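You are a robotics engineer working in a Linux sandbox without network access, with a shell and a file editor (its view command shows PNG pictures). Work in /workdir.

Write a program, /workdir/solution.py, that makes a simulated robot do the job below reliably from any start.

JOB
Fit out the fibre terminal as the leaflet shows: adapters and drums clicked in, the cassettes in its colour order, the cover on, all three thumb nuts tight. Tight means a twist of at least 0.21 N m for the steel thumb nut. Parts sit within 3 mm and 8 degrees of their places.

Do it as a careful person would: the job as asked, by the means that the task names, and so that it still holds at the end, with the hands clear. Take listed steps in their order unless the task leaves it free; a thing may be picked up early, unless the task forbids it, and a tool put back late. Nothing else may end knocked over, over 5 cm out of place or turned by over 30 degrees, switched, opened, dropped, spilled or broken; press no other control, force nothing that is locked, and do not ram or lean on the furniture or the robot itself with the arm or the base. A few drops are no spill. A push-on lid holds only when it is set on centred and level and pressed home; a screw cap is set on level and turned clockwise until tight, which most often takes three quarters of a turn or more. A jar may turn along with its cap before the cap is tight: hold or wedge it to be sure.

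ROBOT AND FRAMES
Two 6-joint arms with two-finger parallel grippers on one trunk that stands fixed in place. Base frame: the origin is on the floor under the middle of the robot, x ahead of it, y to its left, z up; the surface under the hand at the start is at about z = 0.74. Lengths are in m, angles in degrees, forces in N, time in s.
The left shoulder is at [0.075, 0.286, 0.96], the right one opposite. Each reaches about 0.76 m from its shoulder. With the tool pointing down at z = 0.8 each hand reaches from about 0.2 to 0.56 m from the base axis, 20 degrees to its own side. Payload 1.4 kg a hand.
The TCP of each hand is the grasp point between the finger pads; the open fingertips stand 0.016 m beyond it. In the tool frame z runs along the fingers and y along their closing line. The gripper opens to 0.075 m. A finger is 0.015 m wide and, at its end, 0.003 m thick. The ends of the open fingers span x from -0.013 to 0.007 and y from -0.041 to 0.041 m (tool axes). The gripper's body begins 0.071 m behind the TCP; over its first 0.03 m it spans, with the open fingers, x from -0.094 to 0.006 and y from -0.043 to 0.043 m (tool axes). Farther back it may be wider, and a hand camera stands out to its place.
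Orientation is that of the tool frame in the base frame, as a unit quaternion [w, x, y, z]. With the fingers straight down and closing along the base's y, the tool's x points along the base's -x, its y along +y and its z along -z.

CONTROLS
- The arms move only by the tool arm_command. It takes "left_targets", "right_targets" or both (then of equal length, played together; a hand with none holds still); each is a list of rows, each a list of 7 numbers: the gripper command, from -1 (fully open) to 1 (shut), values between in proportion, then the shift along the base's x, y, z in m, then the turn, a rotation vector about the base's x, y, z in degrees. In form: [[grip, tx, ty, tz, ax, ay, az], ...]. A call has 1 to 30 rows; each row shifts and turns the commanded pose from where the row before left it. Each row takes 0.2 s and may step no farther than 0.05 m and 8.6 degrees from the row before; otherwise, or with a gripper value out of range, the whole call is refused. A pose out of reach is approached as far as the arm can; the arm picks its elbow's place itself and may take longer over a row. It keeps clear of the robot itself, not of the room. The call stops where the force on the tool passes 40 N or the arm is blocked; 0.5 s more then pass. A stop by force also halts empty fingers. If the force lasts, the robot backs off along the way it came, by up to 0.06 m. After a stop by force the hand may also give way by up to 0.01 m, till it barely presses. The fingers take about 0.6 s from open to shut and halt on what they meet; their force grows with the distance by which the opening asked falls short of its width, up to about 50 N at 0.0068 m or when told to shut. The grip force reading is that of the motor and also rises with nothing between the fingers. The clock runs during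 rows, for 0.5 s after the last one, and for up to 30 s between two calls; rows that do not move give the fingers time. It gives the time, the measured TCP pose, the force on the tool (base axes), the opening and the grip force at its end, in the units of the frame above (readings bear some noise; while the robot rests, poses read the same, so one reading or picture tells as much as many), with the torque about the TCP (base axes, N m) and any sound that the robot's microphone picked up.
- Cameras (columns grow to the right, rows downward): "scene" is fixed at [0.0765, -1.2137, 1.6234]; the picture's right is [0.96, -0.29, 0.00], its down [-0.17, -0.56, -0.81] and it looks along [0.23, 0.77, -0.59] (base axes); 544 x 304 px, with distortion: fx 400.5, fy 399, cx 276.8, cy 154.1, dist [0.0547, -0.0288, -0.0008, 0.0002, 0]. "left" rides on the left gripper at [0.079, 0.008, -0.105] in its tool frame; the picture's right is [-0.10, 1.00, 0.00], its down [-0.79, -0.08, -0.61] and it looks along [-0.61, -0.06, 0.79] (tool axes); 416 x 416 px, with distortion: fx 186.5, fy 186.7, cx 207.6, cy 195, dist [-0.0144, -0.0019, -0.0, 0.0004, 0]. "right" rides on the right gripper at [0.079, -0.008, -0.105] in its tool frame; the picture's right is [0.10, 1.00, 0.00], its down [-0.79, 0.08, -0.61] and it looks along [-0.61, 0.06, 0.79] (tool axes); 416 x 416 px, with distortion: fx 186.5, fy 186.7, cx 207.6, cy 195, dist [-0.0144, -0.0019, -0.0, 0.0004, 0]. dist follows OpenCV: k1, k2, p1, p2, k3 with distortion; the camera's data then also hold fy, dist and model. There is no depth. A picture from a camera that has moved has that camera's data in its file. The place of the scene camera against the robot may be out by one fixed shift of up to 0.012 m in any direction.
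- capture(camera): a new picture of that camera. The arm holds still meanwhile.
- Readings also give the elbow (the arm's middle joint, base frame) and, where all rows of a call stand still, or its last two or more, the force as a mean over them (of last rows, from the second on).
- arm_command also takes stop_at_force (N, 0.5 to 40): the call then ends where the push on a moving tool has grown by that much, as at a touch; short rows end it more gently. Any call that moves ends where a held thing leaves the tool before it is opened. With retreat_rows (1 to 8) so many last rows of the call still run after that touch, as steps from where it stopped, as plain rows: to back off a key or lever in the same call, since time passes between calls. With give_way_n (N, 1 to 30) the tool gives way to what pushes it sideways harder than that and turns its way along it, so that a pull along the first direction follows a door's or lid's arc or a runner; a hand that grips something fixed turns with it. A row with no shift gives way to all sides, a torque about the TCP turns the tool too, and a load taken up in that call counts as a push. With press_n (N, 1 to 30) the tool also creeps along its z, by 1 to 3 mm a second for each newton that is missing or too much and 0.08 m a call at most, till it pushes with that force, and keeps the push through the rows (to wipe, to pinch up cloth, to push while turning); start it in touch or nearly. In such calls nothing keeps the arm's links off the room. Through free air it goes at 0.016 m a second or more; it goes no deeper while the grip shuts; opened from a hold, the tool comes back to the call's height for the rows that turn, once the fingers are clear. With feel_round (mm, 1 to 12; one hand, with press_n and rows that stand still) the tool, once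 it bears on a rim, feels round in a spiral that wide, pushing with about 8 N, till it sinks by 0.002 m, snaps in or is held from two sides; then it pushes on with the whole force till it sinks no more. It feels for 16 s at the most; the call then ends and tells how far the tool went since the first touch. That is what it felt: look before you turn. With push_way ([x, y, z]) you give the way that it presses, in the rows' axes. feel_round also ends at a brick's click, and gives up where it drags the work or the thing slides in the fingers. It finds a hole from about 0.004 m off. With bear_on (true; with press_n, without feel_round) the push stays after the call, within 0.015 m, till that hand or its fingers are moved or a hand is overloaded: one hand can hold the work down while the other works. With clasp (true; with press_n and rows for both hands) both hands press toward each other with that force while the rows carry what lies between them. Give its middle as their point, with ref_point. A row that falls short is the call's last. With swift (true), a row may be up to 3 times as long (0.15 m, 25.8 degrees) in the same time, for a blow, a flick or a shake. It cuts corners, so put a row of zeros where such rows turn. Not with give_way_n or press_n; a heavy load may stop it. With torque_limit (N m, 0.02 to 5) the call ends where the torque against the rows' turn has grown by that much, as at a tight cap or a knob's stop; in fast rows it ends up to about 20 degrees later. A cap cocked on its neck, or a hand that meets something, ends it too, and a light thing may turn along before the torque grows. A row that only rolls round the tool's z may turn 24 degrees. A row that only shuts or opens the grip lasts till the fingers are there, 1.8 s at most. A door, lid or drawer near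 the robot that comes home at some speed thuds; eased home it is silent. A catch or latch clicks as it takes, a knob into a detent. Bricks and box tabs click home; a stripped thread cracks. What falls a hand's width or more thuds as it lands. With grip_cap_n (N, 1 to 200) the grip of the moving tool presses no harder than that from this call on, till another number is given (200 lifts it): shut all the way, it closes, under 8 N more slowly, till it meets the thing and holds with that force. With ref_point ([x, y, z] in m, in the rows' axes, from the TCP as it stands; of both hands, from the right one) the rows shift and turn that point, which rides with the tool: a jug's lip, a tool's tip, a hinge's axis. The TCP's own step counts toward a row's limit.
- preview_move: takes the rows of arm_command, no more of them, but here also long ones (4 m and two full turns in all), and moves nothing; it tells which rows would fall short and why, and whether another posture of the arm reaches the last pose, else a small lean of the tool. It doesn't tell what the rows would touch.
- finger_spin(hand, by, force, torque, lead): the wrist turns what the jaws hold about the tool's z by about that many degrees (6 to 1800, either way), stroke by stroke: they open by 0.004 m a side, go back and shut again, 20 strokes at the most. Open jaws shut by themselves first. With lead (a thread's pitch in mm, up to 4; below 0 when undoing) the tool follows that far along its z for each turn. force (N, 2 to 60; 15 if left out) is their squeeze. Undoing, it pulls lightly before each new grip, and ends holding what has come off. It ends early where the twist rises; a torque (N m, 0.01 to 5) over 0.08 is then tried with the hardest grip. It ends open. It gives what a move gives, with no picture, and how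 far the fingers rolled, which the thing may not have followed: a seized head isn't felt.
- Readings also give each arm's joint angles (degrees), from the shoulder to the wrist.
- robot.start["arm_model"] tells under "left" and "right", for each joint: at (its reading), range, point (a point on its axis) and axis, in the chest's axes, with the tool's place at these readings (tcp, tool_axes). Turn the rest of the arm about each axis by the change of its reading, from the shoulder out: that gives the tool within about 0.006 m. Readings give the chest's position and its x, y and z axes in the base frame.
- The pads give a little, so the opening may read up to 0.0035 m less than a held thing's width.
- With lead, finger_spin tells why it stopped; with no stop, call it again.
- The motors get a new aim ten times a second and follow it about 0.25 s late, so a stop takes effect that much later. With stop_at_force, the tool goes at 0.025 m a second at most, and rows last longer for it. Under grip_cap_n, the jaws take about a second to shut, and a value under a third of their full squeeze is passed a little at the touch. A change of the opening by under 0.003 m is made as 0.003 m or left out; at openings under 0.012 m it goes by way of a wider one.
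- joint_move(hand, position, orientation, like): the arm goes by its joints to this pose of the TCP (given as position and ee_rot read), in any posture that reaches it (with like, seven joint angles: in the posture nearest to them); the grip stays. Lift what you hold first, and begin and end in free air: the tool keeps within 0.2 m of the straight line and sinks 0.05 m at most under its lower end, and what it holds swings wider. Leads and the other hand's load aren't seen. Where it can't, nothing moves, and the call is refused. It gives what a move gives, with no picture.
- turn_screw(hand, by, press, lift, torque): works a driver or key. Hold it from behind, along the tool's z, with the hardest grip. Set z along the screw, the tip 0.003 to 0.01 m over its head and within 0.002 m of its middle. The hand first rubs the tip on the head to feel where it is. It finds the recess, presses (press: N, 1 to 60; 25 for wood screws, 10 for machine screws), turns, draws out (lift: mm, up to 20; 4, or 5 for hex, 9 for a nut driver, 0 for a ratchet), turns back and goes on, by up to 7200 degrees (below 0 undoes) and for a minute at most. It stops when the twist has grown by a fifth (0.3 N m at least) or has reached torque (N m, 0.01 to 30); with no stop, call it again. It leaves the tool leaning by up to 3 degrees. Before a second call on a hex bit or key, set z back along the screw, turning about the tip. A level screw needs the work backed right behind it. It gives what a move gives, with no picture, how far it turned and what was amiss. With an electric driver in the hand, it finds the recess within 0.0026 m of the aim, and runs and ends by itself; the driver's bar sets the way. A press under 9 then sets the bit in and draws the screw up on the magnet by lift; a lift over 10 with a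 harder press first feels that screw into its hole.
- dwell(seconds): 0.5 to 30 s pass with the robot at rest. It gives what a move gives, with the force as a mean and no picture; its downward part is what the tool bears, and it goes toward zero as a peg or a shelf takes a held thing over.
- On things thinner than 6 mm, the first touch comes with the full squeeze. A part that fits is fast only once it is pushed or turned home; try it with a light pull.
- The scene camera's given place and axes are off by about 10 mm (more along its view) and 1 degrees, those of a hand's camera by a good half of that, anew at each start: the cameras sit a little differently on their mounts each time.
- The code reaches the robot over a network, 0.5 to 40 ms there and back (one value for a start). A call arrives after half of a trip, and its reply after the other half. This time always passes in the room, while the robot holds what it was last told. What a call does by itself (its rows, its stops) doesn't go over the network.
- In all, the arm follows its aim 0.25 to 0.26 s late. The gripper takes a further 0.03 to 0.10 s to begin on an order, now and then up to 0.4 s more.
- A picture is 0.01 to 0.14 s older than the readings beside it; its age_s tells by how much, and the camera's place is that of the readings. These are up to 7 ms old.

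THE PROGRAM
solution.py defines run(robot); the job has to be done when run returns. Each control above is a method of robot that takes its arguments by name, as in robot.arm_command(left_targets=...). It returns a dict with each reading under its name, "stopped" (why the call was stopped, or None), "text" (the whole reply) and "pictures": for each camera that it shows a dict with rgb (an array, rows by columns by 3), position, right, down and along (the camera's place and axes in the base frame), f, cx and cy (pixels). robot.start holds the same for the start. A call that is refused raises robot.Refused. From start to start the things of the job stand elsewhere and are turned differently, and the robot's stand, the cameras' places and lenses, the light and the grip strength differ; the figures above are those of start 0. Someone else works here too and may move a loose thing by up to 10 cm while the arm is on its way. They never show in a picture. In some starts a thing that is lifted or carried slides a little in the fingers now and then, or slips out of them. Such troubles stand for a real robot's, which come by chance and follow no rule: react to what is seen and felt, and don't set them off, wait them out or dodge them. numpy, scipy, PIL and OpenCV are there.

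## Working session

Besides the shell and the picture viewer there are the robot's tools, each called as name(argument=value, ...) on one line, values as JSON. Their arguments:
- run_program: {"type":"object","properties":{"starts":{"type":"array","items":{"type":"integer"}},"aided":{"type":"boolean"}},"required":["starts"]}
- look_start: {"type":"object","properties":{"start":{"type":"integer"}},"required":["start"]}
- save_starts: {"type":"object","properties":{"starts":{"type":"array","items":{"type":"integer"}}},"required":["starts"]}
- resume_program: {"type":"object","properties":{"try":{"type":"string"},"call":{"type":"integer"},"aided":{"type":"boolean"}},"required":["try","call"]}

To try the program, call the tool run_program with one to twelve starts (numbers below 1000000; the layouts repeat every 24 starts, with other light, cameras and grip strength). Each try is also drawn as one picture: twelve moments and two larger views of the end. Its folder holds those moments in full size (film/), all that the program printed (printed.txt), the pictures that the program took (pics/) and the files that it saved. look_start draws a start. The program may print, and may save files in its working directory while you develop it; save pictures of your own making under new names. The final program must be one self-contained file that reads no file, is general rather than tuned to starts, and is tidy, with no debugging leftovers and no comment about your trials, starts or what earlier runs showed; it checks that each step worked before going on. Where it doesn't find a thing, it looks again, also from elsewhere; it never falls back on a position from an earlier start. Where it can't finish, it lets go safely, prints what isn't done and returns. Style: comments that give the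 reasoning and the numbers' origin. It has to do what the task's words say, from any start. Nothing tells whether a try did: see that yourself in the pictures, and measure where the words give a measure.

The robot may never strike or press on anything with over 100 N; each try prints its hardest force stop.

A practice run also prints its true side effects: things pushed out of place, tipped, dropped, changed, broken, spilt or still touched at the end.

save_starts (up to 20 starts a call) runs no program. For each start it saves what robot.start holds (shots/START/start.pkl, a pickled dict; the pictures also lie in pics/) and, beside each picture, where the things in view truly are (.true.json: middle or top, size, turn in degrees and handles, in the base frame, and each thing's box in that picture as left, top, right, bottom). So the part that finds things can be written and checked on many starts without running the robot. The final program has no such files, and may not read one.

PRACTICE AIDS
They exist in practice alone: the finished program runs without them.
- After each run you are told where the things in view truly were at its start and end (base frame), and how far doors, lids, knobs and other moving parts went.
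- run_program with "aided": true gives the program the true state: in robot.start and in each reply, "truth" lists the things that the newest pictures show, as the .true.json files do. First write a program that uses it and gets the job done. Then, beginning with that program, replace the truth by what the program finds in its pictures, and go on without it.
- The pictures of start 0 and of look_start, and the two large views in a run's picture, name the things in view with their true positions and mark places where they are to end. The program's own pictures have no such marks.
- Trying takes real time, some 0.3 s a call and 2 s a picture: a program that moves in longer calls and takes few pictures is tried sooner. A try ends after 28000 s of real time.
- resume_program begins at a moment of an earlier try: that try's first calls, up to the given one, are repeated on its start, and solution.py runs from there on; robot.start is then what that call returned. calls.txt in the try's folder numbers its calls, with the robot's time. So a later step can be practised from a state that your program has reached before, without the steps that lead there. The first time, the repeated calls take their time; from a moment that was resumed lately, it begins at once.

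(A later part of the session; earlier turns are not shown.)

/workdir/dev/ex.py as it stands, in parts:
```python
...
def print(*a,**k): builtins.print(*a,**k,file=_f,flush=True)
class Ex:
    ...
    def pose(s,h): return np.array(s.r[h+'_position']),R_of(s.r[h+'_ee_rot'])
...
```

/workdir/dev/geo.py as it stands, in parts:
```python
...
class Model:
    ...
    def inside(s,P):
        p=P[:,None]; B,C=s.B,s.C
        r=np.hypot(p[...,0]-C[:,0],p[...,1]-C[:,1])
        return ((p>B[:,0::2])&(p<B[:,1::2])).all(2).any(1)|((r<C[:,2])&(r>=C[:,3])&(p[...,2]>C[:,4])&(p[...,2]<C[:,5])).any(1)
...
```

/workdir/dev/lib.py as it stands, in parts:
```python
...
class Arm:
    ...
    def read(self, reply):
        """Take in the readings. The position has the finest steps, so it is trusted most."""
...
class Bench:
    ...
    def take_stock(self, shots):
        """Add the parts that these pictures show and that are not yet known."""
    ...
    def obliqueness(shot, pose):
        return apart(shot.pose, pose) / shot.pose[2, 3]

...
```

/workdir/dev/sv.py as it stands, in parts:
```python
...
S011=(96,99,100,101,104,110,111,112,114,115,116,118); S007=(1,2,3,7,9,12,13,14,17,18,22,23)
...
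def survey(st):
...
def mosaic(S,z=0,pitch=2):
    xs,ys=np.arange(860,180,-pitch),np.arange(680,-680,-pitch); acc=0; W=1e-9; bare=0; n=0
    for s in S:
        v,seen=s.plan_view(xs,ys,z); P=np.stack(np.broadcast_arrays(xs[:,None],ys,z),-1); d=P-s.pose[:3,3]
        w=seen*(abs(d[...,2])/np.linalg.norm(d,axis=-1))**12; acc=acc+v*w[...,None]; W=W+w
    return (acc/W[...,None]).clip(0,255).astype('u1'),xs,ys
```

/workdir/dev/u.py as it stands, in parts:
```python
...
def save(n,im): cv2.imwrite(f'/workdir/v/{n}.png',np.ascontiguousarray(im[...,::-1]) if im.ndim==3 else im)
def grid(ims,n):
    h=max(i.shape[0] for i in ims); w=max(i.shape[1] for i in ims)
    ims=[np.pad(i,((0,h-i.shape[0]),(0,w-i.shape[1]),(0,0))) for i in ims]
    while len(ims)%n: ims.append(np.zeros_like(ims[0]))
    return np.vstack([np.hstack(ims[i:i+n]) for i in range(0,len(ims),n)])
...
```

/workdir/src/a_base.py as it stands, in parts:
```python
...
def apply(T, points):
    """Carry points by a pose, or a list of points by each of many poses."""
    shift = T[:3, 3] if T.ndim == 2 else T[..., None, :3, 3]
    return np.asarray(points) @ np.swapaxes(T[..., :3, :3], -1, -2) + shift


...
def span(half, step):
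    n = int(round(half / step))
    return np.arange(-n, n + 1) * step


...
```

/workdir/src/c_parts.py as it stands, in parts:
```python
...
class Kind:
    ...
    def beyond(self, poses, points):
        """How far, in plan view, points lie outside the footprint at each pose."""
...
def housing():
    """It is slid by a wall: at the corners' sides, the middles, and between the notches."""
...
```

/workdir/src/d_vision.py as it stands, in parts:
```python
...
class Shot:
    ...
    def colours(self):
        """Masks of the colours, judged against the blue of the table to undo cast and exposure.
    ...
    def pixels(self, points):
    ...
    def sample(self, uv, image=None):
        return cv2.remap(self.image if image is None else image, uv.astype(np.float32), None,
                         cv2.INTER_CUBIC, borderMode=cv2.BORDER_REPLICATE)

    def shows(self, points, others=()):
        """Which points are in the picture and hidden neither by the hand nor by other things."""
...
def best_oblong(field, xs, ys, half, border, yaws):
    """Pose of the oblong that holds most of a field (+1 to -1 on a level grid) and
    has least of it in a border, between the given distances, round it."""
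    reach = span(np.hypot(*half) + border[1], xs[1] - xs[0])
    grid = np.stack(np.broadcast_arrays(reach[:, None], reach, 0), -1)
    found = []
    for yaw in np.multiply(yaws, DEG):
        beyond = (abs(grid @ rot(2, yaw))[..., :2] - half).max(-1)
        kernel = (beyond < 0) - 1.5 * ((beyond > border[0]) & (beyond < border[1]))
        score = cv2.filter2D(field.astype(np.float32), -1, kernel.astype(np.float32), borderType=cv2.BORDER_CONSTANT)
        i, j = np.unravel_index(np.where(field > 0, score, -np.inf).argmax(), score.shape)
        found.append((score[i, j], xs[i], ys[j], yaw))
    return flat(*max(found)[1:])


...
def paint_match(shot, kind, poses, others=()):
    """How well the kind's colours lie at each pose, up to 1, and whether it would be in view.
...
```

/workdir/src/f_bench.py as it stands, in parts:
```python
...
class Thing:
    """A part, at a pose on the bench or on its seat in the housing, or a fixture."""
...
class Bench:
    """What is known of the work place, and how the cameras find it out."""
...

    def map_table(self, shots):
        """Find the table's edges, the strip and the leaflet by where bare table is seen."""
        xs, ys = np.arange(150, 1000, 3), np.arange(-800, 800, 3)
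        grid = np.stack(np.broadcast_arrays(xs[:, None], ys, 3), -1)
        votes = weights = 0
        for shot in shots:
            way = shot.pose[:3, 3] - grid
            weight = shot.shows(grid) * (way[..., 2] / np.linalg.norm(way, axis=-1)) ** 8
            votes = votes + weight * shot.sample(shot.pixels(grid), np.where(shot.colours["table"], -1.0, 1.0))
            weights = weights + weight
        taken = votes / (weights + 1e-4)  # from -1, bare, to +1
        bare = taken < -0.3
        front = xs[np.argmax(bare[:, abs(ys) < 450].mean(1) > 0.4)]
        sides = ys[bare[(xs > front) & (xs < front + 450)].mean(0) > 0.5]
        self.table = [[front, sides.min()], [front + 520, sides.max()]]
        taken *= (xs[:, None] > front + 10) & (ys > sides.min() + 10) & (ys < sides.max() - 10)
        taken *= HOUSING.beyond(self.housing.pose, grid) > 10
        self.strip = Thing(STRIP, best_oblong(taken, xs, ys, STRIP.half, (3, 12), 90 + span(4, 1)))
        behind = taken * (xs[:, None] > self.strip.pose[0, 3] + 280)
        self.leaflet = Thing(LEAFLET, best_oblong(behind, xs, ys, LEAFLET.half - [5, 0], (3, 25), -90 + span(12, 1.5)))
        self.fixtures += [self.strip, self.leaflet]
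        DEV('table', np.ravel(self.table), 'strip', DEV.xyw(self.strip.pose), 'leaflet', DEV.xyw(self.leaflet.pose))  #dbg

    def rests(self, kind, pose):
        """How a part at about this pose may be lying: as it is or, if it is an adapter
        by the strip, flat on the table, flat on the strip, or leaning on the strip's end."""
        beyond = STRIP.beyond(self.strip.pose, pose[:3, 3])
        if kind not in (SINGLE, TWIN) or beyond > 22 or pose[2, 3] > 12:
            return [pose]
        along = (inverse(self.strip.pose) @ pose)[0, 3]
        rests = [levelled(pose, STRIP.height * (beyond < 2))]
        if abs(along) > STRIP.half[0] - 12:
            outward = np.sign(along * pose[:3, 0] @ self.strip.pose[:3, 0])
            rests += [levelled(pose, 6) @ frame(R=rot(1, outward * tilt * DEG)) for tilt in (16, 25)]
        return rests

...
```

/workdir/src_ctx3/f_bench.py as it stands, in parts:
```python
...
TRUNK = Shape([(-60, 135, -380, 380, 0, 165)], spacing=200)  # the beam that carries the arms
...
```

```bash
cd /workdir/dev; cat t29.py sv.py devtools.py rv.py; cat x2.py
```

```text
from sv import *; import time,io
L=pickle.load(open('lab.pkl','rb')); ims=[]; OUT={}
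class R: pass
def bench(H,S):
    b=Bench.__new__(Bench); b.housing=Thing(HOUSING,H); b.things=[]; b.fixtures=[Thing(TRUNK,np.eye(4))]; b.strip=b.leaflet=b.table=None; b.parked=set(); return b
for st in [int(a) for a in sys.argv[1:]] or S011+S007:
    H,T,S=survey(st); b=bench(H,S); DEV.f=io.StringIO(); sc=[]; DEV.stock=lambda k,s,p,v: sc.append((k,s,sum(t.kind is k for t in b.things)<k.count)) if v else 0
    t=time.time(); b.map_table(S); b.take_stock(S); t=time.time()-t
    miss=[k.name for k in KINDS.values() if k is not HOUSING for _ in range(k.count-sum(x.kind is k for x in b.things))]; bad=[]
    for k,P,tilt in T:
        c=[x for x in b.things if x.kind is k]; x=min(c,key=lambda x:apart(x.pose,P)) if c else None
        if x is None: continue
        d=apart(x.pose,P); dy=0 if k.round else abs(wrapped(yaw_of(x.pose)-yaw_of(P),np.pi))/DEG; tl=np.degrees(np.arccos(min(1,x.pose[2,2])))
        if d>14 or dy>8 or abs(tl-tilt)>8 or (tilt<3 and abs(x.pose[2,3]-P[2,3])>3): bad.append(f'{k.name}: d{d:.0f} yaw{dy:.0f} z{x.pose[2,3]-P[2,3]:.0f} tilt {tl:.0f}/{tilt}')
    lo=min((s,k.name) for k,s,ok in sc if ok); hi=max([(s,k.name) for k,s,ok in sc if not ok],default=(0,''))
    print(st,f'{t:.0f}s',np.ravel(b.table)[[0,1,3]],DEV.xyw(b.strip.pose)[:3],DEV.xyw(b.leaflet.pose)[:3],f'lo {lo[0]:.2f} {lo[1]} hi {hi[0]:.2f} {hi[1]}',miss,bad,flush=True)
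    OUT[st]=dict(H=H,table=b.table,strip=b.strip.pose,leaflet=b.leaflet.pose,things=[(x.kind.name,x.pose) for x in b.things])
    im,xs,ys=mosaic(S)
    for x in b.things+b.fixtures[1:]:
        p=apply(x.pose,x.kind.outline); cv2.polylines(im,[(np.c_[680-p[:,1],860-p[:,0]]/2*8).astype(np.int32)],True,(255,0,0),1,cv2.LINE_AA,3)
    cv2.putText(im,f'{st}',(3,14),0,.45,(255,0,0),1,cv2.LINE_AA); ims.append(im)
pickle.dump(OUT,open(f'stock_{sys.argv[1] if sys.argv[1:] else "all"}.pkl','wb')); save('a',grid(ims[:8],2))
"""survey data of runs 011 and 007: surveys() yields (name, housing pose, truth things [(kind,pose,tilt)], shots)"""
from rv import *
from x1 import NAMES
S011=(96,99,100,101,104,110,111,112,114,115,116,118); S007=(1,2,3,7,9,12,13,14,17,18,22,23)
_D={}
def survey(st):
    if st in S011:
        run=f'011_start{st}'; H,tr,n0=pickle.load(open(f'/workdir/runs/{run}/survey.pkl','rb')); S=[shot(run,n0+i) for i in range(12)]
        A={}
        for s in S: s.arm=A.setdefault(s.arm.name,s.arm); s.arm.table_colour=np.log([160.,183,190]); s.refresh()
    else:
        if not _D: _D.update(pickle.load(open('/workdir/dev/sv007.pkl','rb')))
        b,S,tr=_D[st]; H=b.housing.pose
        for a in b.arms: a.table_colour=np.log([160.,183,190])
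        for s in S: s.refresh()
    if isinstance(tr,dict): tr=list(tr.values())
    h=[t for t in tr if 'housing' in t['name']][0]; off=H[:2,3]-np.array(h['centre'][:2])*1e3
    T=[(NAMES[t['name']],flat(*(np.array(t['centre'][:2])*1e3+off),t['yaw']*DEG,t['foot_top_z'][0]*1e3-740),t['tilt']) for t in tr if t['name'] in NAMES]
    return H,T,S
def mosaic(S,z=0,pitch=2):
    xs,ys=np.arange(860,180,-pitch),np.arange(680,-680,-pitch); acc=0; W=1e-9; bare=0; n=0
    for s in S:
        v,seen=s.plan_view(xs,ys,z); P=np.stack(np.broadcast_arrays(xs[:,None],ys,z),-1); d=P-s.pose[:3,3]
        w=seen*(abs(d[...,2])/np.linalg.norm(d,axis=-1))**12; acc=acc+v*w[...,None]; W=W+w
    return (acc/W[...,None]).clip(0,255).astype('u1'),xs,ys
import os, pickle, time, numpy as np, builtins
np.set_printoptions(precision=1,suppress=True,linewidth=190)
class Dev:
    def __init__(s): s.f=open('log.txt','w') if '/runs/' in os.getcwd() or os.path.exists('.link') else None; s.meta=[]; s.t0=time.time(); s.robot=None; s.truth=None; s.clock=0
    def __call__(s,*a):
        builtins.print(f'[{s.clock:.0f}s p{len(s.meta)-1}]',*[round(float(x),2) if isinstance(x,(float,np.floating)) else x for x in a],file=s.f,flush=True)
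    def shot(s,shot):
        shot.index=len(s.meta); s.meta.append(dict(arm=shot.arm.name,q=shot.q,opening=shot.opening,focal=shot.focal,centre=shot.centre,lens=shot.lens,mount=shot.arm.mount,offsets=shot.arm.offsets,fits=[],time=s.clock))
    def fit(s,shot,name,pose,share,tag=''):
        if hasattr(shot,'index') and s.meta: s.meta[shot.index]['fits'].append((name,np.linalg.inv(shot.pose)@pose,share,tag)); s.meta[shot.index].update(mount=shot.arm.mount,offsets=shot.arm.offsets)
    def six(s,v): return np.r_[v[:3],np.degrees(v[3:])]
    def xyw(s,T): return np.array([T[0,3],T[1,3],np.degrees(np.arctan2(T[1,0],T[0,0])),T[2,3],np.degrees(np.arccos(min(1,T[2,2])))]).round().astype(int)
    def stock(s,kind,score,pose,vacant):
        if vacant: s('stock',kind.name,score,s.xyw(pose))
    def watch(s,robot):
        class W:
            start=robot.start; Refused=robot.Refused
            def __getattr__(w,k):
                def f(**kw):
                    r=getattr(robot,k)(**kw); s.clock=r.get('time',s.clock); s.truth=r.get('truth',s.truth); s.last=r; return r
                return f
        s.truth=robot.start.get('truth'); return W()
    def save(s): pickle.dump(s.meta,open('meta.pkl','wb')); s('cpu',time.process_time(),'wall',time.time()-s.t0)
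DEV=Dev()
"""run viewer: python rv.py 010_start8 18 19 ... [k=3] [crop=420] [raw=1]"""
from lib import *; from u import *; from ba2 import overlay
import sys,glob
KINDS={k.name:k for k in [HOUSING]+KINDS}
class FA:
    def __init__(s,m): s.name=m['arm']; s.shoulder=SHOULDERS[s.name]; s.q=m['q']; s.opening=m['opening']; s.mount=m['mount']; s.offsets=m['offsets']
    def true_pose(s,q): return forward(s.shoulder,q+s.offsets)[0]
_c={}
def meta(run):
    if run not in _c: _c[run]=(pickle.load(open(f'/workdir/runs/{run}/meta.pkl','rb')),sorted((f for f in glob.glob(f'/workdir/runs/{run}/pics/*t.png') if not os.path.basename(f).startswith('000_')),key=lambda f:int(os.path.basename(f).split('_')[0])))
    return _c[run]
def shot(run,i):
    M,F=meta(run); m=M[i]; assert len(M)==len(F),(len(M),len(F))
    s=Shot(dict(rgb=cv2.imread(F[i])[...,::-1],f=m['focal'][0],fy=m['focal'][1],cx=m['centre'][0],cy=m['centre'][1],dist=m['lens']),FA(m))
    s.fits=[(n,s.pose@T,sh,tag) for n,T,sh,tag in m['fits']]; s.run,s.i=run,i; return s
def view(s,k=3,crop=420,raw=0,only=None):
    fits=[f for f in s.fits if f[0] in KINDS and (only is None or only in f[0])]; fits.sort(key=lambda f:f[0]=='housing')
    im=overlay(s,[(KINDS[n].shape,T) for n,T,*_ in fits],k,crop if crop<416*k else None,rad=0 if raw else .7)
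    cv2.putText(im,f'{s.i} '+' '.join(f'{f[3]}:{f[2]:.2f}' for f in fits[:3]),(3,14),0,.45,(255,255,0),1,cv2.LINE_AA); return im
if __name__=='__main__':
    o=dict(a.split('=') for a in sys.argv if '=' in a); o={k:int(v) for k,v in o.items()}; n=o.pop('n',4); ims=[]
    for a in sys.argv[1:]:
        if '_' in a: run=a
        elif '=' not in a: ims.append(view(shot(run,int(a)),**o))
    save('a',grid(ims,n))
from lib import *
import pickle,traceback
from x1 import NAMES,six,merits,rel
def tl(t): return t['things'] if isinstance(t,dict) else t
def choose(b,thing,seat):
    best=(0,)
    for arm in b.arms:
        for hold in thing.kind.holds:
            if thing.kind is NUT and hold.tilt: continue
            a=merits(b,arm,hold,thing.pose,20,b.obstacles(thing))
            if a.max()<=0: continue
            c=merits(b,arm,hold,b.housing.pose@seat.pose,seat.entry-seat.pose[2,3]+5,b.obstacles(thing),8)
            m=min(a.max(),c.max())*(1-abs(hold.tilt-10)/100)
            if m>best[0]: best=(m,arm,hold,hold.headings[a.argmax()],hold.headings[c.argmax()])
    return best
GRIP=np.array([3,.3,.3,.3*DEG,2*DEG,.5*DEG])
def see_grip(arm,shot,tag):
    k=arm.thing.kind; exp=shot.tool@arm.grip
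    P,share=shot.search(k.shape,exp@flat(span(4,.7),0),GRIP,tries=2)
    DEV.fit(shot,k.name,P,share,tag); return P,share
def pick(b,arm,thing,hold,heading):
    k=thing.kind; op=min(75,hold.width+18)
    b.travel(arm,raised(thing.pose@flat(0,0,heading)@hold.pose,45+k.height-k.tip),op); shot=arm.look()
    x,y,w=mesh(span(16,1.3),span(16,1.3),[0] if k.round else span(3,1.5)*DEG)
    P,share=shot.search(k.shape,thing.pose@flat(x,y,w),STANDING,b.screens(thing)); DEV.fit(shot,k.name,P,share,'pick')
    DEV('seen',k.name,six(step_to(thing.pose,P)),share)
    if share>.4: thing.pose=levelled(P,thing.pose[2,3]) if not k.round else moved(thing.pose,(P[:3,3]-thing.pose[:3,3])*[1,1,0])
    part=thing.pose@flat(0,0,heading); G=part@hold.pose
    arm.settle(raised(G,k.height-k.tip+4),(1.5,1.5,2.5),3); shot=arm.look()
    P,share=shot.fit(k.shape,part,STANDING,others=b.screens(thing)); DEV.fit(shot,k.name,P,share,'near'); DEV('near',six(step_to(part,P)),share)
    low=2 if thing.pose[2,3]>4 else 0; touch=k.tip==0 and not low
    arm.line(raised(G,-low),push=(0,0,-2.5 if touch else 0)); DEV('down',six(step_to(part,arm.tool@inverse(hold.pose))))
    arm.jaws(SHUT); DEV('shut',arm.opening,six(step_to(part,arm.tool@inverse(hold.pose))))
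    arm.thing=thing; thing.held=True; arm.grip=inverse(arm.tool)@part; g0=inverse(hold.pose); e=step_to(g0,arm.grip); arm.grip=nudged(g0,e*[1,0,not touch,0,1,0])
    arm.weight=2.*(k is COVER)
    arm.line(raised(G,40)); shot=arm.look(); P,share=see_grip(arm,shot,'lift')
    DEV('grip',arm.opening,six(step_to(shot.tool@arm.grip,P)),share,arm.force,six(step_to(arm.goal,arm.tool)))
    if abs(arm.opening-hold.width)>6: raise Trouble('width')
    if share>.4: arm.grip=inverse(shot.tool)@P
def both(b,arm,seat,heading,tag,reach=5,rest=None):
    shot=arm.look(); P,s1=see_grip(arm,shot,tag)
    H,s2=refind_housing(shot,b.housing.pose,reach,b.screens(arm.thing)+[(arm.thing.kind.shape,P)],tries=2); DEV.fit(shot,'housing',H,s2,tag)
    S=H@seat.pose@flat(0,0,heading)
    DEV(tag,'pic',six(step_to(S,P)),s1,s2,'slip',six(step_to(shot.tool@arm.grip,P)),'H',six(step_to(b.housing.pose,H)))
    if rest is not None and s2>.55:
        eye=apply(inverse(S),shot.pose[:3,3]); p=apply(inverse(S),P[:3,3])
        if abs(p[2]-rest)<3.5: P=frame(apply(S,eye+(p-eye)*(rest-eye[2])/(p[2]-eye[2])),P[:3,:3]); DEV('rested',six(step_to(S,P)))
    if s1>.4: arm.grip=inverse(shot.tool)@P
    if s2>.55: b.set_housing(H)
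def extra(): return [l for l in DEV.last['text'].splitlines() if not l.startswith(('left','right','chest','time','stops so'))]
def relax(arm):
    try: arm.take_in(arm.robot.arm_command(**{arm.name+'_targets':[[1,0,0,-.006,0,0,0]]},stop_at_force=.5)); DEV('no stop'); arm.aim=arm.q; arm.goal=arm.tool; arm.fall_in()
    except Trouble: pass
def enter(b,arm,seat,h,tgt,up,method,rng):
    R=lambda: rel(b,arm,seat,h); Rs=(b.housing.pose@seat.pose@flat(0,0,h))[:3,:3]; inside=lambda: R()[2]<up-(3.5 if seat.kind is not NUT else 2.5); t0=DEV.clock; path=[R()[:3]]
    at=lambda off,z,f=(0,0,0): arm.aim_for(moved(raised(tgt(),z),Rs@np.r_[off,0]),Rs@np.array(f,float))
    if method=='feel':
        try: arm.play([arm.aim],press_n=8,feel_round=3,push_way=[0,0,-1])
        except Trouble as e: DEV('stopped',e)
        DEV(extra(),arm.force); path.append(R()[:3]); ok=R()[2]<up-5; relax(arm); path.append(R()[:3])
    else:
        off=-.7*R()[:2]+enter.off
        for i in range(9 if method!='wig' else 4):
            if method=='peck': arm.play([at(off,up+4),at(off,up+4),at(off,up-2,(0,0,-3))]); off=off-.7*np.clip(R()[:2],-2,2)
            if method=='wig': a=np.arange(13)*np.pi/3*(-1)**i; f=(1.5+.6*i)*np.r_[np.ones(12),0]; arm.play([at((0,0),up-2,(g*np.cos(t),g*np.sin(t),-3)) for t,g in zip(a,f)])
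            if method=='slide':
                d=-R()[:2]; d/=np.linalg.norm(d); g=1.2+.25*i; n=np.array([-d[1],d[0]]); arm.play([at((0,0),up-2,(*(g*d+s*n),-3)) for s in (1.2,-1.2,1.2,-1.2,0)])
            path.append(R()[:3])
            if inside(): break
        ok=inside(); arm.goal=raised(tgt(),up-2)
    DEV('ENTER',seat.kind.name,method,ok,DEV.clock-t0,*path,arm.heard); arm.heard=''; return ok
def insert(b,arm,seat,hold,h,rng):
    up=seat.entry-seat.pose[2,3]; k=seat.kind
    tgt=lambda: b.housing.pose@seat.pose@flat(0,0,h)@inverse(arm.grip)
    b.travel(arm,raised(tgt(),up+22)); both(b,arm,seat,h,'high',12)
    arm.settle(raised(tgt(),up+6),(1,1,2),2); both(b,arm,seat,h,'low',5)
    methods=['peck','wig','slide']; rng.shuffle(methods); methods=methods[:2]+['feel']+['peck']*2; ok=False
    for i,method in enumerate(methods):
        if i>=3 and ok: break
        a=rng.uniform(0,7); enter.off=np.array([np.cos(a),np.sin(a)])*1.6*(i<3); Rs=(b.housing.pose@seat.pose@flat(0,0,h))[:3,:3]; off=Rs@np.r_[enter.off,0]
        if ok: arm.line(raised(tgt(),up+3),push=(0,0,2)); DEV('out',rel(b,arm,seat,h),arm.force)
        arm.settle(moved(raised(tgt(),up+5),off),(1,1,2),2); arm.line(moved(raised(tgt(),up-2),off),push=(0,0,-3)); r=rel(b,arm,seat,h); ok=r[2]<up-3.5
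        DEV('LAND',k.name,ok,r,arm.heard); arm.heard=''
        if not ok: both(b,arm,seat,h,'land',2.5,up-.3); ok=enter(b,arm,seat,h,tgt,up,method,rng)
        if k is NUT and ok: break
    if k is NUT: return screw(b,arm,seat,hold,h,tgt,up)
    both(b,arm,seat,h,'in',2.5)
    for f in (3,8,14,19,24,28):
        if f>(28 if k in (SINGLE,TWIN,DRUM,GROMMET) else 14) or not ok: break
        arm.line(tgt(),push=(0,0,-f)); DEV('push',f,rel(b,arm,seat,h),arm.force,extra())
        if 'snap' in arm.heard and f>3: break
    if ok: both(b,arm,seat,h,'pushed',10); arm.line(tgt(),push=(0,0,-2)); both(b,arm,seat,h,'eased',10)
    finish(b,arm,seat,hold,h,ok)
def finish(b,arm,seat,hold,h,ok):
    thing=arm.thing
    if not ok and thing.kind is not COVER: b.travel(arm,raised(arm.home,1)); 
    arm.weight=0; arm.jaws(min(75,hold.width+9)); thing.held=False; arm.thing=None; arm.line(raised(arm.goal,45))
    if not ok: return DEV('RESULT',thing.kind.name,'not entered')
    shot=arm.look(); H,s2=refind_housing(shot,b.housing.pose,7.5,b.screens(thing),tries=2); DEV.fit(shot,'housing',H,s2,'after')
    S=H@seat.pose@flat(0,0,h); P,s1=shot.search(thing.kind.shape,S@flat(0,0,0,span(6,1)+3),[.3,.3,5,.03,.03,.01],[(HOUSING.shape,H)]); DEV.fit(shot,thing.kind.name,P,s1,'after')
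    DEV('RESULT',thing.kind.name,six(step_to(S,P)),s1,s2); thing.seat=seat; b.set_housing(levelled(H) if s2>.55 else b.housing.pose)
def screw(b,arm,seat,hold,h,tgt,up):
    T0=raised(tgt(),rel(b,arm,seat,h)[2]-1); axis=frame((T0@arm.grip)[:3,3]); turned=lambda a: axis@flat(0,0,-a)@inverse(axis)@T0
    q6=backward(arm.shoulder,T0)[0][5]; a=0; lo,hi=-100*DEG-q6,100*DEG-q6; total=0; done=False
    for stroke in range(7):
        while a<hi-5*DEG and not done:
            n=min(a+50*DEG,hi); q0=arm.q[5]; arm.play([arm.aim_for(turned(t),(0,0,-4)) for t in np.linspace(a,n,8)[1:]],torque_limit=.4) if 0 else None
            try: arm.play([arm.aim_for(turned(t),(0,0,-4)) for t in np.linspace(a,n,8)[1:]],torque_limit=.3)
            except Trouble as e: DEV('stop',e); done=True
            a=n; total+=(arm.q[5]-q0)/DEG; DEV('turn',total,(arm.aim-arm.q)/DEG,rel(b,arm,seat,h)[:3],DEV.last[arm.name+'_moment'],arm.opening,extra())
        if done: break
        both(b,arm,seat,h,'turned',5) if stroke%2==0 else None
        arm.play([arm.aim_for(turned(a))]); arm.jaws(38); arm.play([arm.aim_for(turned(t)) for t in np.linspace(a,lo,20)[1:]]+[arm.aim_for(turned(lo))]); arm.jaws(SHUT); a=lo
    arm.goal=arm.tool; arm.look(); finish(b,arm,seat,hold,h,True)
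def run(robot):
    robot=DEV.watch(robot); b=Bench(robot); rng=np.random.default_rng(int(abs(robot.start['left_contact_force'][0]*1e3+robot.start['right_contact_force'][1]*77)))
    try:
        tr={}
        def note():
            for t in tl(DEV.truth): tr[t['name'],tuple(np.round(t['centre'],2))]=t
        note(); b.calibrate(); n0=len(DEV.meta)
        for arm in b.arms[::-1]:
            for x,y in ((500,130),(340,130),(340,400),(500,400),(660,400),(660,130)): b.look_at(arm,[x,y*arm.side,0],330); note()
        pickle.dump((b.housing.pose,list(tr.values()),n0),open('survey.pkl','wb')); H=[t for t in tr.values() if 'housing' in t['name']][0]; off=b.housing.pose[:2,3]-np.array(H['centre'][:2])*1e3; DEV('things',len(tr),off)
        b.things=[Thing(NAMES[t['name']],flat(*(np.array(t['centre'][:2])*1e3+off),t['yaw']*DEG,t['foot_top_z'][0]*1e3-740)) for t in tr.values() if t['name'] in NAMES and t['tilt']<3]
        st=leaflet_steps(); A=[st[0][0],st[1][0],st[2][0],st[3][0],st[0][2]]; B=[st[7][1],st[7][2],st[7][0],st[8][1],st[9][0],st[10][0],st[10][1]]
        import os; n=int(os.getcwd().split('start')[-1].split('/')[0]) if 'start' in os.getcwd() else rng.integers(2); done=set()
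        for seat in (A+B if n in GROUP_A else B+A):
            if DEV.clock>330: break
            if seat.kind in done and seat.kind in (DRUM,NUT): continue
            cands=[(choose(b,t,seat),t) for t in b.things if t.kind is seat.kind and not t.seat]
            if not cands or max(c[0][0] for c in cands)<=0: DEV('skip',seat.kind.name); continue
            if seat.kind is CASSETTES[1] and not any(t.seat for t in b.things if t.kind is CASSETTES[0]): seat.pose[2,3]=FLOOR
            (m,arm,hold,h0,h1),thing=max(cands,key=lambda c:c[0][0]); DEV('====',seat.kind.name,arm.name,hold.tilt,m,h0/DEG,h1/DEG); done.add(seat.kind)
            try: pick(b,arm,thing,hold,h0); arm.home=thing.pose@flat(0,0,h0)@inverse(arm.grip); insert(b,arm,seat,hold,h1,rng)
            except Trouble as e:
                DEV('TROUBLE',e); arm.jaws(min(75,hold.width+10)); arm.thing=None; arm.weight=0; b.things.remove(thing)
    except Exception: DEV(traceback.format_exc()); print('crash')
    DEV.save()
GROUP_A=[104,115,110,99,96,101]
```

View /workdir/start0/pics/000_scene.png

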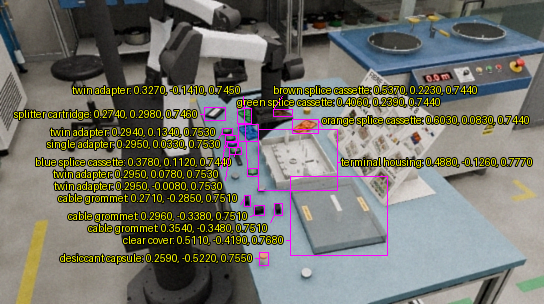

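```bash
cd /workdir/dev; export OMP_NUM_THREADS=1 OPENBLAS_NUM_THREADS=1; cat u.py; cat > t30.py <<'E'
from sv import *; import io
ims=[]
for st in [int(a) for a in sys.argv[1:]]:
    H,T,shots=survey(st)
    xs, ys = np.arange(150, 1000, 3), np.arange(-800, 800, 3)
    grid_ = np.stack(np.broadcast_arrays(xs[:, None], ys, 3), -1)
    votes = weights = 0
    for shot in shots:
        way = shot.pose[:3, 3] - grid_
        weight = shot.shows(grid_) * (way[..., 2] / np.linalg.norm(way, axis=-1)) ** 8
        votes = votes + weight * shot.sample(shot.pixels(grid_), np.where(shot.colours["table"], -1.0, 1.0))
        weights = weights + weight
    taken = votes / (weights + 1e-4)
    im=np.repeat(((taken[::-1,::-1]+1)*127).clip(0,255).astype('u1')[...,None],3,2).copy()
    m=mosaic(shots,pitch=3)[0]; mm=np.zeros_like(im); mm[46:46+m.shape[0],40:40+m.shape[1]]=m
    ims+= [im,mm]
save('a',grid(ims,2))
E
python t30.py 96 111 18
```

```text
import pickle, numpy as np, cv2, json, glob, os
def load(s): return pickle.load(open(f'/workdir/shots/{s}/start.pkl','rb'))
def up(im,k=3,interp=cv2.INTER_CUBIC): return cv2.resize(im,None,fx=k,fy=k,interpolation=interp)
def save(n,im): cv2.imwrite(f'/workdir/v/{n}.png',np.ascontiguousarray(im[...,::-1]) if im.ndim==3 else im)
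def grid(ims,n):
    h=max(i.shape[0] for i in ims); w=max(i.shape[1] for i in ims)
    ims=[np.pad(i,((0,h-i.shape[0]),(0,w-i.shape[1]),(0,0))) for i in ims]
    while len(ims)%n: ims.append(np.zeros_like(ims[0]))
    return np.vstack([np.hstack(ims[i:i+n]) for i in range(0,len(ims),n)])
def rect(shot,T,o,ex,ey,w,h,k):
    """plane picture: o = mm point at top-left, ex/ey unit dirs, w,h mm, k px/mm"""
    from geo import app
    X,Y=np.meshgrid(np.arange(int(w*k))/k,np.arange(int(h*k))/k)
    P=(np.array(o)+X[...,None]*np.array(ex)+Y[...,None]*np.array(ey))/1e3
    uv=shot.px(app(T,P)); im=shot.at(uv,shot.rgb).astype(float)
    im[(uv<0).any(-1)|(uv>415).any(-1)]=np.nan
    return im
def ruled(im,x0,y0,k,sy=-1,step=10):
    im=np.nan_to_num(im).clip(0,255).astype('u1').copy(); h,w=im.shape[:2]
    for x in range(-200,200,step):
        u=int(round((x-x0)*k))
        if 0<=u<w:
            cv2.putText(im,str(x),(u-8,10),0,.35,(200,0,0))
            for y in range(-200,200,step):
                v=int(round((y-y0)*k*sy))
                if 0<=v<h: cv2.circle(im,(u,v),1,(255,0,0),-1); cv2.putText(im,str(y),(0,v+3),0,.35,(0,0,200))
    return im
```

View /workdir/v/a.png

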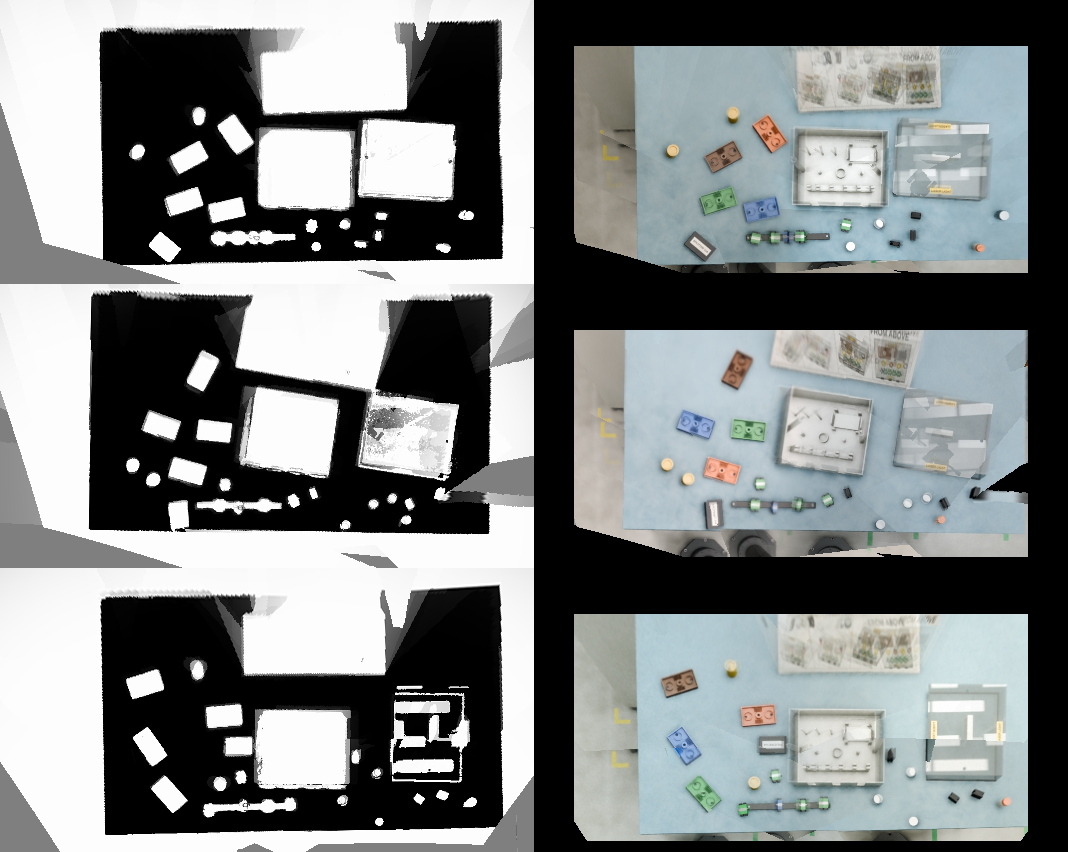

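```bash
cd /workdir; export OMP_NUM_THREADS=1 OPENBLAS_NUM_THREADS=1; python - <<'E'
import re
p='src/f_bench.py'; s=open(p).read()
a=s.index('    def map_table'); b=s.index('    def rests')
s=s[:a]+'''    def map_table(self, shots):
        """Find the table's edges, the dark strip and the leaflet, steep views counting most."""
        xs, ys = np.arange(150, 1000, 3), np.arange(-800, 800, 3)

        def share(colour, z):
            grid = np.stack(np.broadcast_arrays(xs[:, None], ys, z), -1)
            votes, weights = 0, 1e-4
            for shot in shots:
                way = shot.pose[:3, 3] - grid
                weight = shot.shows(grid) * (way[..., 2] / np.linalg.norm(way, axis=-1)) ** 8
                votes = votes + weight * shot.sample(shot.pixels(grid), shot.colours[colour].astype(np.float32))
                weights = weights + weight
            return votes / weights

        bare = share("table", 0)
        front = xs[np.argmax(bare[:, abs(ys) < 450].mean(1) > 0.5)]
        sides = ys[bare[(xs > front) & (xs < front + 450)].mean(0) > 0.5]
        self.table = [[front, sides.min()], [front + 520, sides.max()]]
        # The strip lies along the front edge, and the leaflet stands at the back.
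        depth = (xs[:, None] - front) * (ys > sides.min() + 20) * (ys < sides.max() - 20)
        dark = (share("black", STRIP.height) - bare) * (depth > 30) * (depth < 130)
        self.strip = Thing(STRIP, best_oblong(dark, xs, ys, STRIP.half, (0, 9), 90 + span(4, 1)))
        taken = (1 - 2 * bare) * (depth > 390) * (depth < 640)
        self.leaflet = Thing(LEAFLET, best_oblong(taken, xs, ys, LEAFLET.half - [5, 0], (0, 20), -90 + span(12, 1.5)))
        self.fixtures += [self.strip, self.leaflet]
        DEV('table', np.ravel(self.table), 'strip', DEV.xyw(self.strip.pose), 'leaflet', DEV.xyw(self.leaflet.pose))  #dbg

'''+s[b:]
open(p,'w').write(s)
p='src/d_vision.py'; s=open(p).read()
s=s.replace('''        kernel = (beyond < 0) - 1.5 * ((beyond > border[0]) & (beyond < border[1]))
        score = cv2.filter2D(field.astype(np.float32), -1, kernel.astype(np.float32), borderType=cv2.BORDER_CONSTANT)
        i, j = np.unravel_index(np.where(field > 0, score, -np.inf).argmax(), score.shape)
''','''        inside, outside = beyond < 0, (beyond > border[0]) & (beyond < border[1])
        kernel = inside / inside.sum() - 0.7 * outside / outside.sum()
        score = cv2.filter2D(field.astype(np.float32), -1, kernel.astype(np.float32), borderType=cv2.BORDER_CONSTANT)
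        i, j = np.unravel_index(score.argmax(), score.shape)
''')
open(p,'w').write(s)
E
./build; cd dev; cat > t31.py <<'E'
from sv import *; import io
from t29b import bench
ims=[]
for st in [int(a) for a in sys.argv[1:]] or S011+S007:
    H,T,S=survey(st); b=bench(H,S); DEV.f=io.StringIO(); b.map_table(S)
    print(st,np.ravel(b.table)[[0,1,3]],DEV.xyw(b.strip.pose)[:3],DEV.xyw(b.leaflet.pose)[:3],flush=True)
    im,xs,ys=mosaic(S,8,4)
    for x in b.fixtures[1:]:
        p=apply(x.pose,x.kind.outline); cv2.polylines(im,[(np.c_[680-p[:,1],860-p[:,0]]/4*8).astype(np.int32)],True,(255,0,0),1,cv2.LINE_AA,3)
    cv2.putText(im,f'{st}',(3,14),0,.45,(255,0,0),1,cv2.LINE_AA); ims.append(im)
save('a',grid(ims,4))
E
cat > t29b.py <<'E'
from sv import *
def bench(H,S):
    b=Bench.__new__(Bench); b.housing=Thing(HOUSING,H); b.things=[]; b.fixtures=[Thing(TRUNK,np.eye(4))]; b.strip=b.leaflet=b.table=None; b.parked=set(); return b
E
time python t31.py
```

```text
96 [ 216 -707  493] [294  37  88] [ 753 -200  -88]
99 [ 261 -614  586] [330 163  86] [ 738 -137  -92]
100 [ 264 -560  640] [336 193  90] [768  49 -87]
101 [ 264 -662  535] [336  88  90] [786 -17 -98]
104 [ 261 -560  640] [333 190  90] [804 -65 -88]
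110 [ 273 -623  568] [351 127  88] [804 -44 -82]
111 [ 261 -671  532] [336  85  90] [ 798 -137  -99]
112 [ 261 -680  520] [339  79  88] [ 783 -173  -92]
114 [ 213 -710  490] [285  43  90] [ 768 -149  -90]
115 [ 261 -566  631] [339 220  90] [792 -62 -81]
116 [ 225 -611  580] [300 136  90] [771  16 -92]
118 [ 234 -725  478] [ 363 -122   89] [ 753 -185  -94]
1 [ 315 -623  580] [444 -14  91] [849 -47 -84]
2 [ 315 -578  622] [387 175  90] [852  64 -92]
3 [ 258 -614  583] [330 139  88] [ 738 -140  -92]
7 [ 366 -656  541] [432  94  90] [ 903 -149  -92]
9 [ 315 -614  586] [384 136  90] [852  52 -78]
12 [ 312 -629  574] [387 127  90] [846 -59 -86]
13 [ 375 -566  628] [438 181  90] [891  43 -82]
14 [ 273 -623  568] [351 127  88] [807 -41 -82]
17 [ 312 -728  475] [384  34  90] [861 -95 -96]
18 [ 213 -707  490] [282  43  90] [ 768 -140  -90]
22 [ 234 -722  475] [ 363 -122   89] [ 753 -182  -94]
23 [ 363 -503  688] [483 100  92] [855   7 -94]
real	0m38.487s
user	0m35.829s
sys	0m3.589s
```

View /workdir/v/a.png

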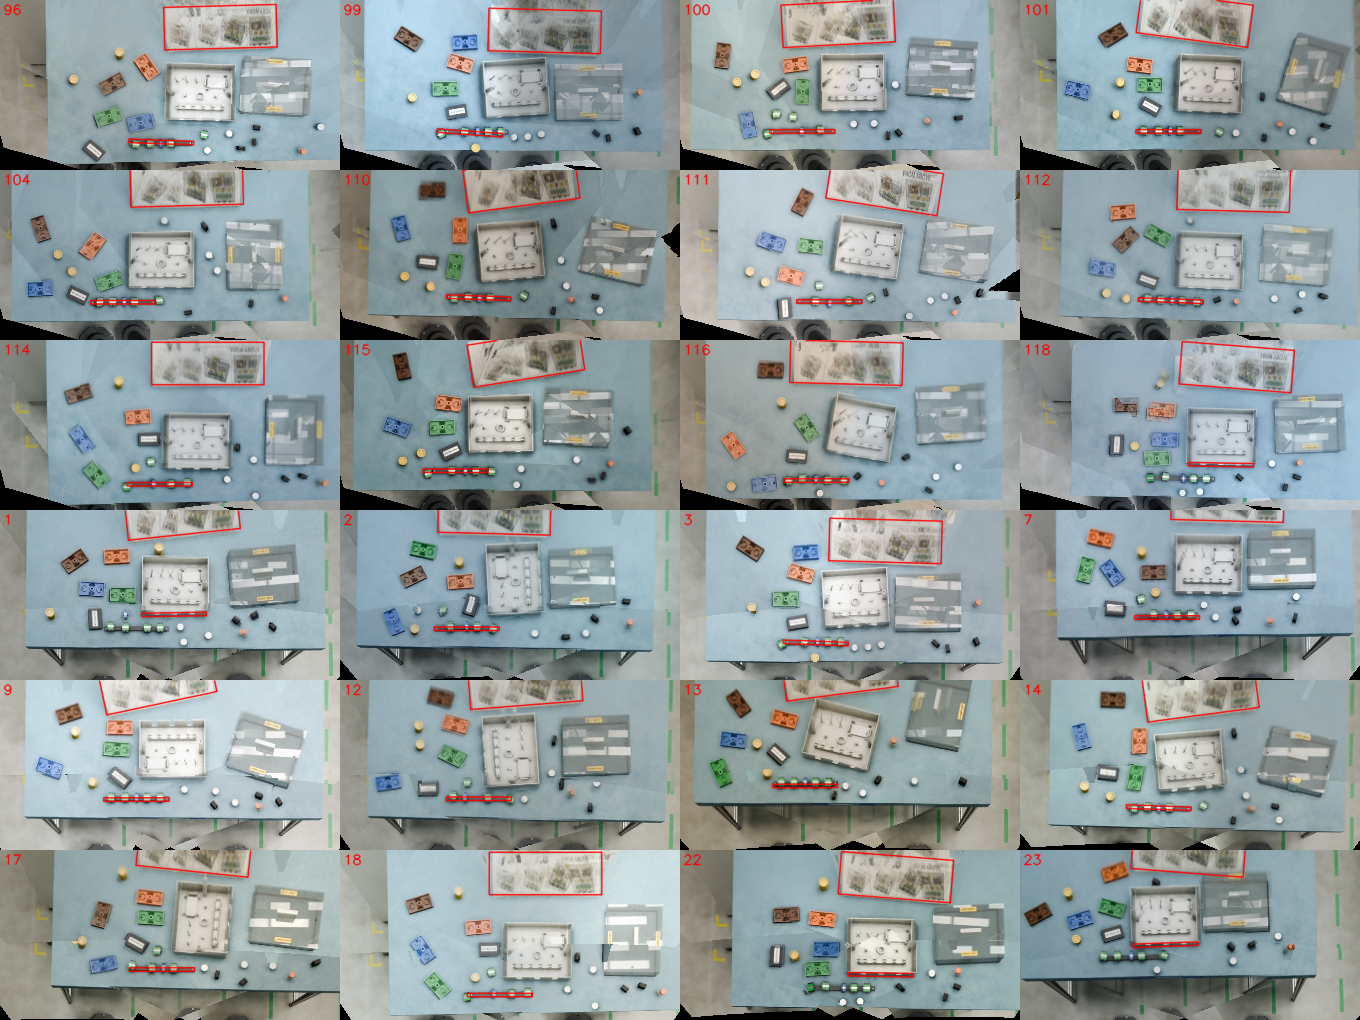

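```bash
cd /workdir; export OMP_NUM_THREADS=1 OPENBLAS_NUM_THREADS=1; python - <<'E'
p='src/f_bench.py'; s=open(p).read()
s=s.replace('''        def share(colour, z):
            grid = np.stack(np.broadcast_arrays(xs[:, None], ys, z), -1)
            votes, weights = 0, 1e-4
''','''        def level(z):
            return np.stack(np.broadcast_arrays(xs[:, None], ys, z), -1)

        def share(colour, z):
            grid, votes, weights = level(z), 0, 1e-4
''')
s=s.replace('''        dark = (share("black", STRIP.height) - bare) * (depth > 30) * (depth < 130)
''','''        depth = depth * (HOUSING.beyond(self.housing.pose, level(0)) > 15)
        dark = (share("black", STRIP.height) - bare) * (depth > 30) * (depth < 130)
''')
open(p,'w').write(s)
E
./build; cd dev; python - <<'E'
s=open('t29.py').read()
s=s.replace("""print(st,f'{t:.0f}s',np.ravel(b.table)[[0,1,3]],DEV.xyw(b.strip.pose)[:3],DEV.xyw(b.leaflet.pose)[:3],f'lo""","""print(st,f'{t:.0f}s',DEV.xyw(b.strip.pose)[:3],f'lo""")
open('t29.py','w').write(s)
E
(python t29.py 96 99 100 101 104 110 111 112 114 115 116 118 > o1.txt &  python t29.py 1 2 3 7 9 12 13 14 17 18 22 23 > o2.txt; wait); cat o1.txt o2.txt | cut -c1-260
```

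```text
96 30s [294  37  88] lo 0.41 splitter hi 0.59 capsule [] ['brown cassette: d15 yaw1 z0 tilt 0/0', 'blue adapter: d6 yaw17 z0 tilt 0/0', 'green adapter: d7 yaw0 z-8 tilt 0/0']
99 24s [330 163  86] lo 0.45 splitter hi 0.54 grommet ['drum'] ['blue adapter: d1 yaw32 z-8 tilt 0/0', 'green adapter: d4 yaw0 z2 tilt 0/15', 'green adapter: d2 yaw1 z-8 tilt 0/0', 'green adapter: d4 yaw1 z-8 tilt 0/0', 'drum: d320 yaw0 z0 tilt 0/0']
100 26s [336 193  90] lo 0.59 green adapter hi 0.54 capsule [] ['splitter: d17 yaw1 z0 tilt 0/0']
101 23s [336  88  90] lo 0.48 splitter hi 0.66 capsule [] []
104 26s [333 190  90] lo 0.46 splitter hi 0.69 grommet [] ['grommet: d254 yaw68 z0 tilt 0/0']
110 25s [351 127  88] lo 0.28 splitter hi 0.66 thumb nut ['brown cassette'] ['grommet: d15 yaw1 z0 tilt 0/0', 'cover: d15 yaw1 z0 tilt 0/0']
111 24s [336  85  90] lo 0.12 splitter hi 0.48 thumb nut ['splitter', 'brown cassette'] []
112 21s [339  79  88] lo 0.10 splitter hi 0.46 capsule ['splitter'] ['grommet: d15 yaw2 z0 tilt 0/0', 'drum: d14 yaw0 z0 tilt 0/0']
114 20s [285  43  90] lo 0.25 green adapter hi 0.54 thumb nut ['green adapter'] ['splitter: d16 yaw1 z0 tilt 0/0', 'blue cassette: d20 yaw2 z0 tilt 0/0', 'brown cassette: d24 yaw1 z0 tilt 0/0', 'blue adapter: d7 yaw9 z0 tilt 0/0', 'green adapter: d8 yaw0 z1 ti
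115 28s [339 220  90] lo 0.48 splitter hi 0.56 grommet ['brown cassette'] ['splitter: d17 yaw0 z0 tilt 0/0', 'green adapter: d1 yaw1 z-8 tilt 0/0']
116 25s [300 136  90] lo 0.36 splitter hi 0.60 thumb nut ['brown cassette'] ['splitter: d15 yaw1 z0 tilt 0/0']
118 21s [306  31  88] lo 0.31 splitter hi 0.47 drum [] ['green adapter: d5 yaw1 z7 tilt 15/25']
1 22s [387 133  92] lo 0.47 green adapter hi 0.64 thumb nut [] ['orange cassette: d14 yaw1 z0 tilt 0/0', 'grommet: d76 yaw72 z0 tilt 0/0', 'green adapter: d8 yaw0 z-8 tilt 0/0']
2 22s [387 175  90] lo 0.47 blue adapter hi 0.66 grommet [] ['grommet: d128 yaw37 z0 tilt 0/0', 'blue adapter: d12 yaw28 z-8 tilt 0/0', 'green adapter: d11 yaw1 z-8 tilt 0/0', 'thumb nut: d452 yaw0 z0 tilt 0/0']
3 22s [330 139  88] lo 0.35 blue adapter hi 0.60 thumb nut [] ['blue adapter: d5 yaw23 z0 tilt 0/0']
7 22s [432  94  90] lo 0.43 splitter hi 0.65 capsule [] ['orange cassette: d15 yaw0 z0 tilt 0/0', 'blue adapter: d4 yaw32 z-8 tilt 0/0', 'green adapter: d5 yaw0 z-8 tilt 0/0', 'green adapter: d2 yaw1 z-8 tilt 0/0', 'green adapter: d4 yaw0 z-8 tilt 0/0']
9 19s [384 136  90] lo 0.43 green adapter hi 0.59 thumb nut [] ['green adapter: d6 yaw1 z-8 tilt 0/0', 'green adapter: d5 yaw1 z-8 tilt 0/0', 'green adapter: d3 yaw1 z-8 tilt 0/0']
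12 25s [387 127  90] lo 0.19 green adapter hi 0.70 thumb nut ['green adapter'] ['grommet: d15 yaw2 z0 tilt 0/0', 'cover: d19 yaw1 z0 tilt 0/0', 'green adapter: d9 yaw2 z-8 tilt 0/0', 'green adapter: d83 yaw0 z-2 tilt 19/0']
13 22s [438 181  90] lo 0.09 green adapter hi 0.67 thumb nut ['green adapter'] ['blue adapter: d2 yaw0 z-8 tilt 0/0', 'green adapter: d52 yaw0 z-8 tilt 0/0', 'green adapter: d2 yaw0 z-8 tilt 0/0', 'green adapter: d4 yaw0 z-8 tilt 0/0', 'green adapter: d3 yaw0 
14 22s [351 127  88] lo 0.28 splitter hi 0.59 grommet ['cover', 'brown cassette'] ['grommet: d180 yaw89 z0 tilt 0/0', 'blue adapter: d6 yaw20 z0 tilt 0/0']
17 19s [384  34  90] lo 0.36 green adapter hi 0.64 thumb nut [] ['green adapter: d13 yaw2 z-8 tilt 0/0']
18 16s [282  43  90] lo 0.09 splitter hi 0.56 capsule ['splitter'] ['capsule: d780 yaw0 z0 tilt 0/0', 'green adapter: d1 yaw1 z-8 tilt 0/0']
22 23s [303  52  86] lo 0.49 green adapter hi 0.59 grommet ['cover'] ['green adapter: d8 yaw4 z9 tilt 0/25', 'green adapter: d6 yaw1 z-8 tilt 0/0', 'green adapter: d7 yaw1 z-8 tilt 0/0', 'green adapter: d6 yaw1 z-8 tilt 0/0']
23 24s [426 241  93] lo 0.26 green adapter hi 0.55 grommet [] ['brown cassette: d17 yaw0 z0 tilt 0/0', 'capsule: d691 yaw0 z0 tilt 0/0', 'grommet: d393 yaw14 z0 tilt 0/0', 'blue adapter: d10 yaw57 z0 tilt 0/0', 'green adapter: d6 yaw18 z-8 tilt 0/0', 'green ad
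```

```bash
cd /workdir/dev; export OMP_NUM_THREADS=1 OPENBLAS_NUM_THREADS=1; cat > t32.py <<'E'
from sv import *; import io
from t29b import bench
ims=[]
want=sys.argv[1].split(',')
for st in [int(a) for a in sys.argv[2:]]:
    H,T,S=survey(st); b=bench(H,S); DEV.f=io.StringIO(); b.map_table(S); sc=[]
    DEV.stock=lambda k,s,p,v: sc.append((k,s,p,v))
    b.take_stock(S)
    for k,s,p,v in sc:
        if any(w in k.name for w in want) and v and s>.25:
            sh=min((x for x in S if paint_match(x,k,p[None])[1][0]),key=lambda x:b.obliqueness(x,p),default=S[0]); uv=sh.pixels(p[:3,3]+[0,0,k.height/2]); r=int(max(22,k.radius*.8))
            c=cv2.getRectSubPix(sh.rgb,(2*r,2*r),tuple(map(float,uv))); c=cv2.resize(c,(104,104),interpolation=cv2.INTER_CUBIC)
            cv2.putText(c,f'{st} {k.name[:4]} {s:.2f}',(1,10),0,.36,(255,0,0) if any(t.pose is p for t in b.things) else (0,0,255),1,cv2.LINE_AA); ims.append(c)
save('a',grid(ims,13))
E
python t32.py capsule,grommet,nut,splitter,drum 104 2 14 18 23 99
```

```text
(no output)
```

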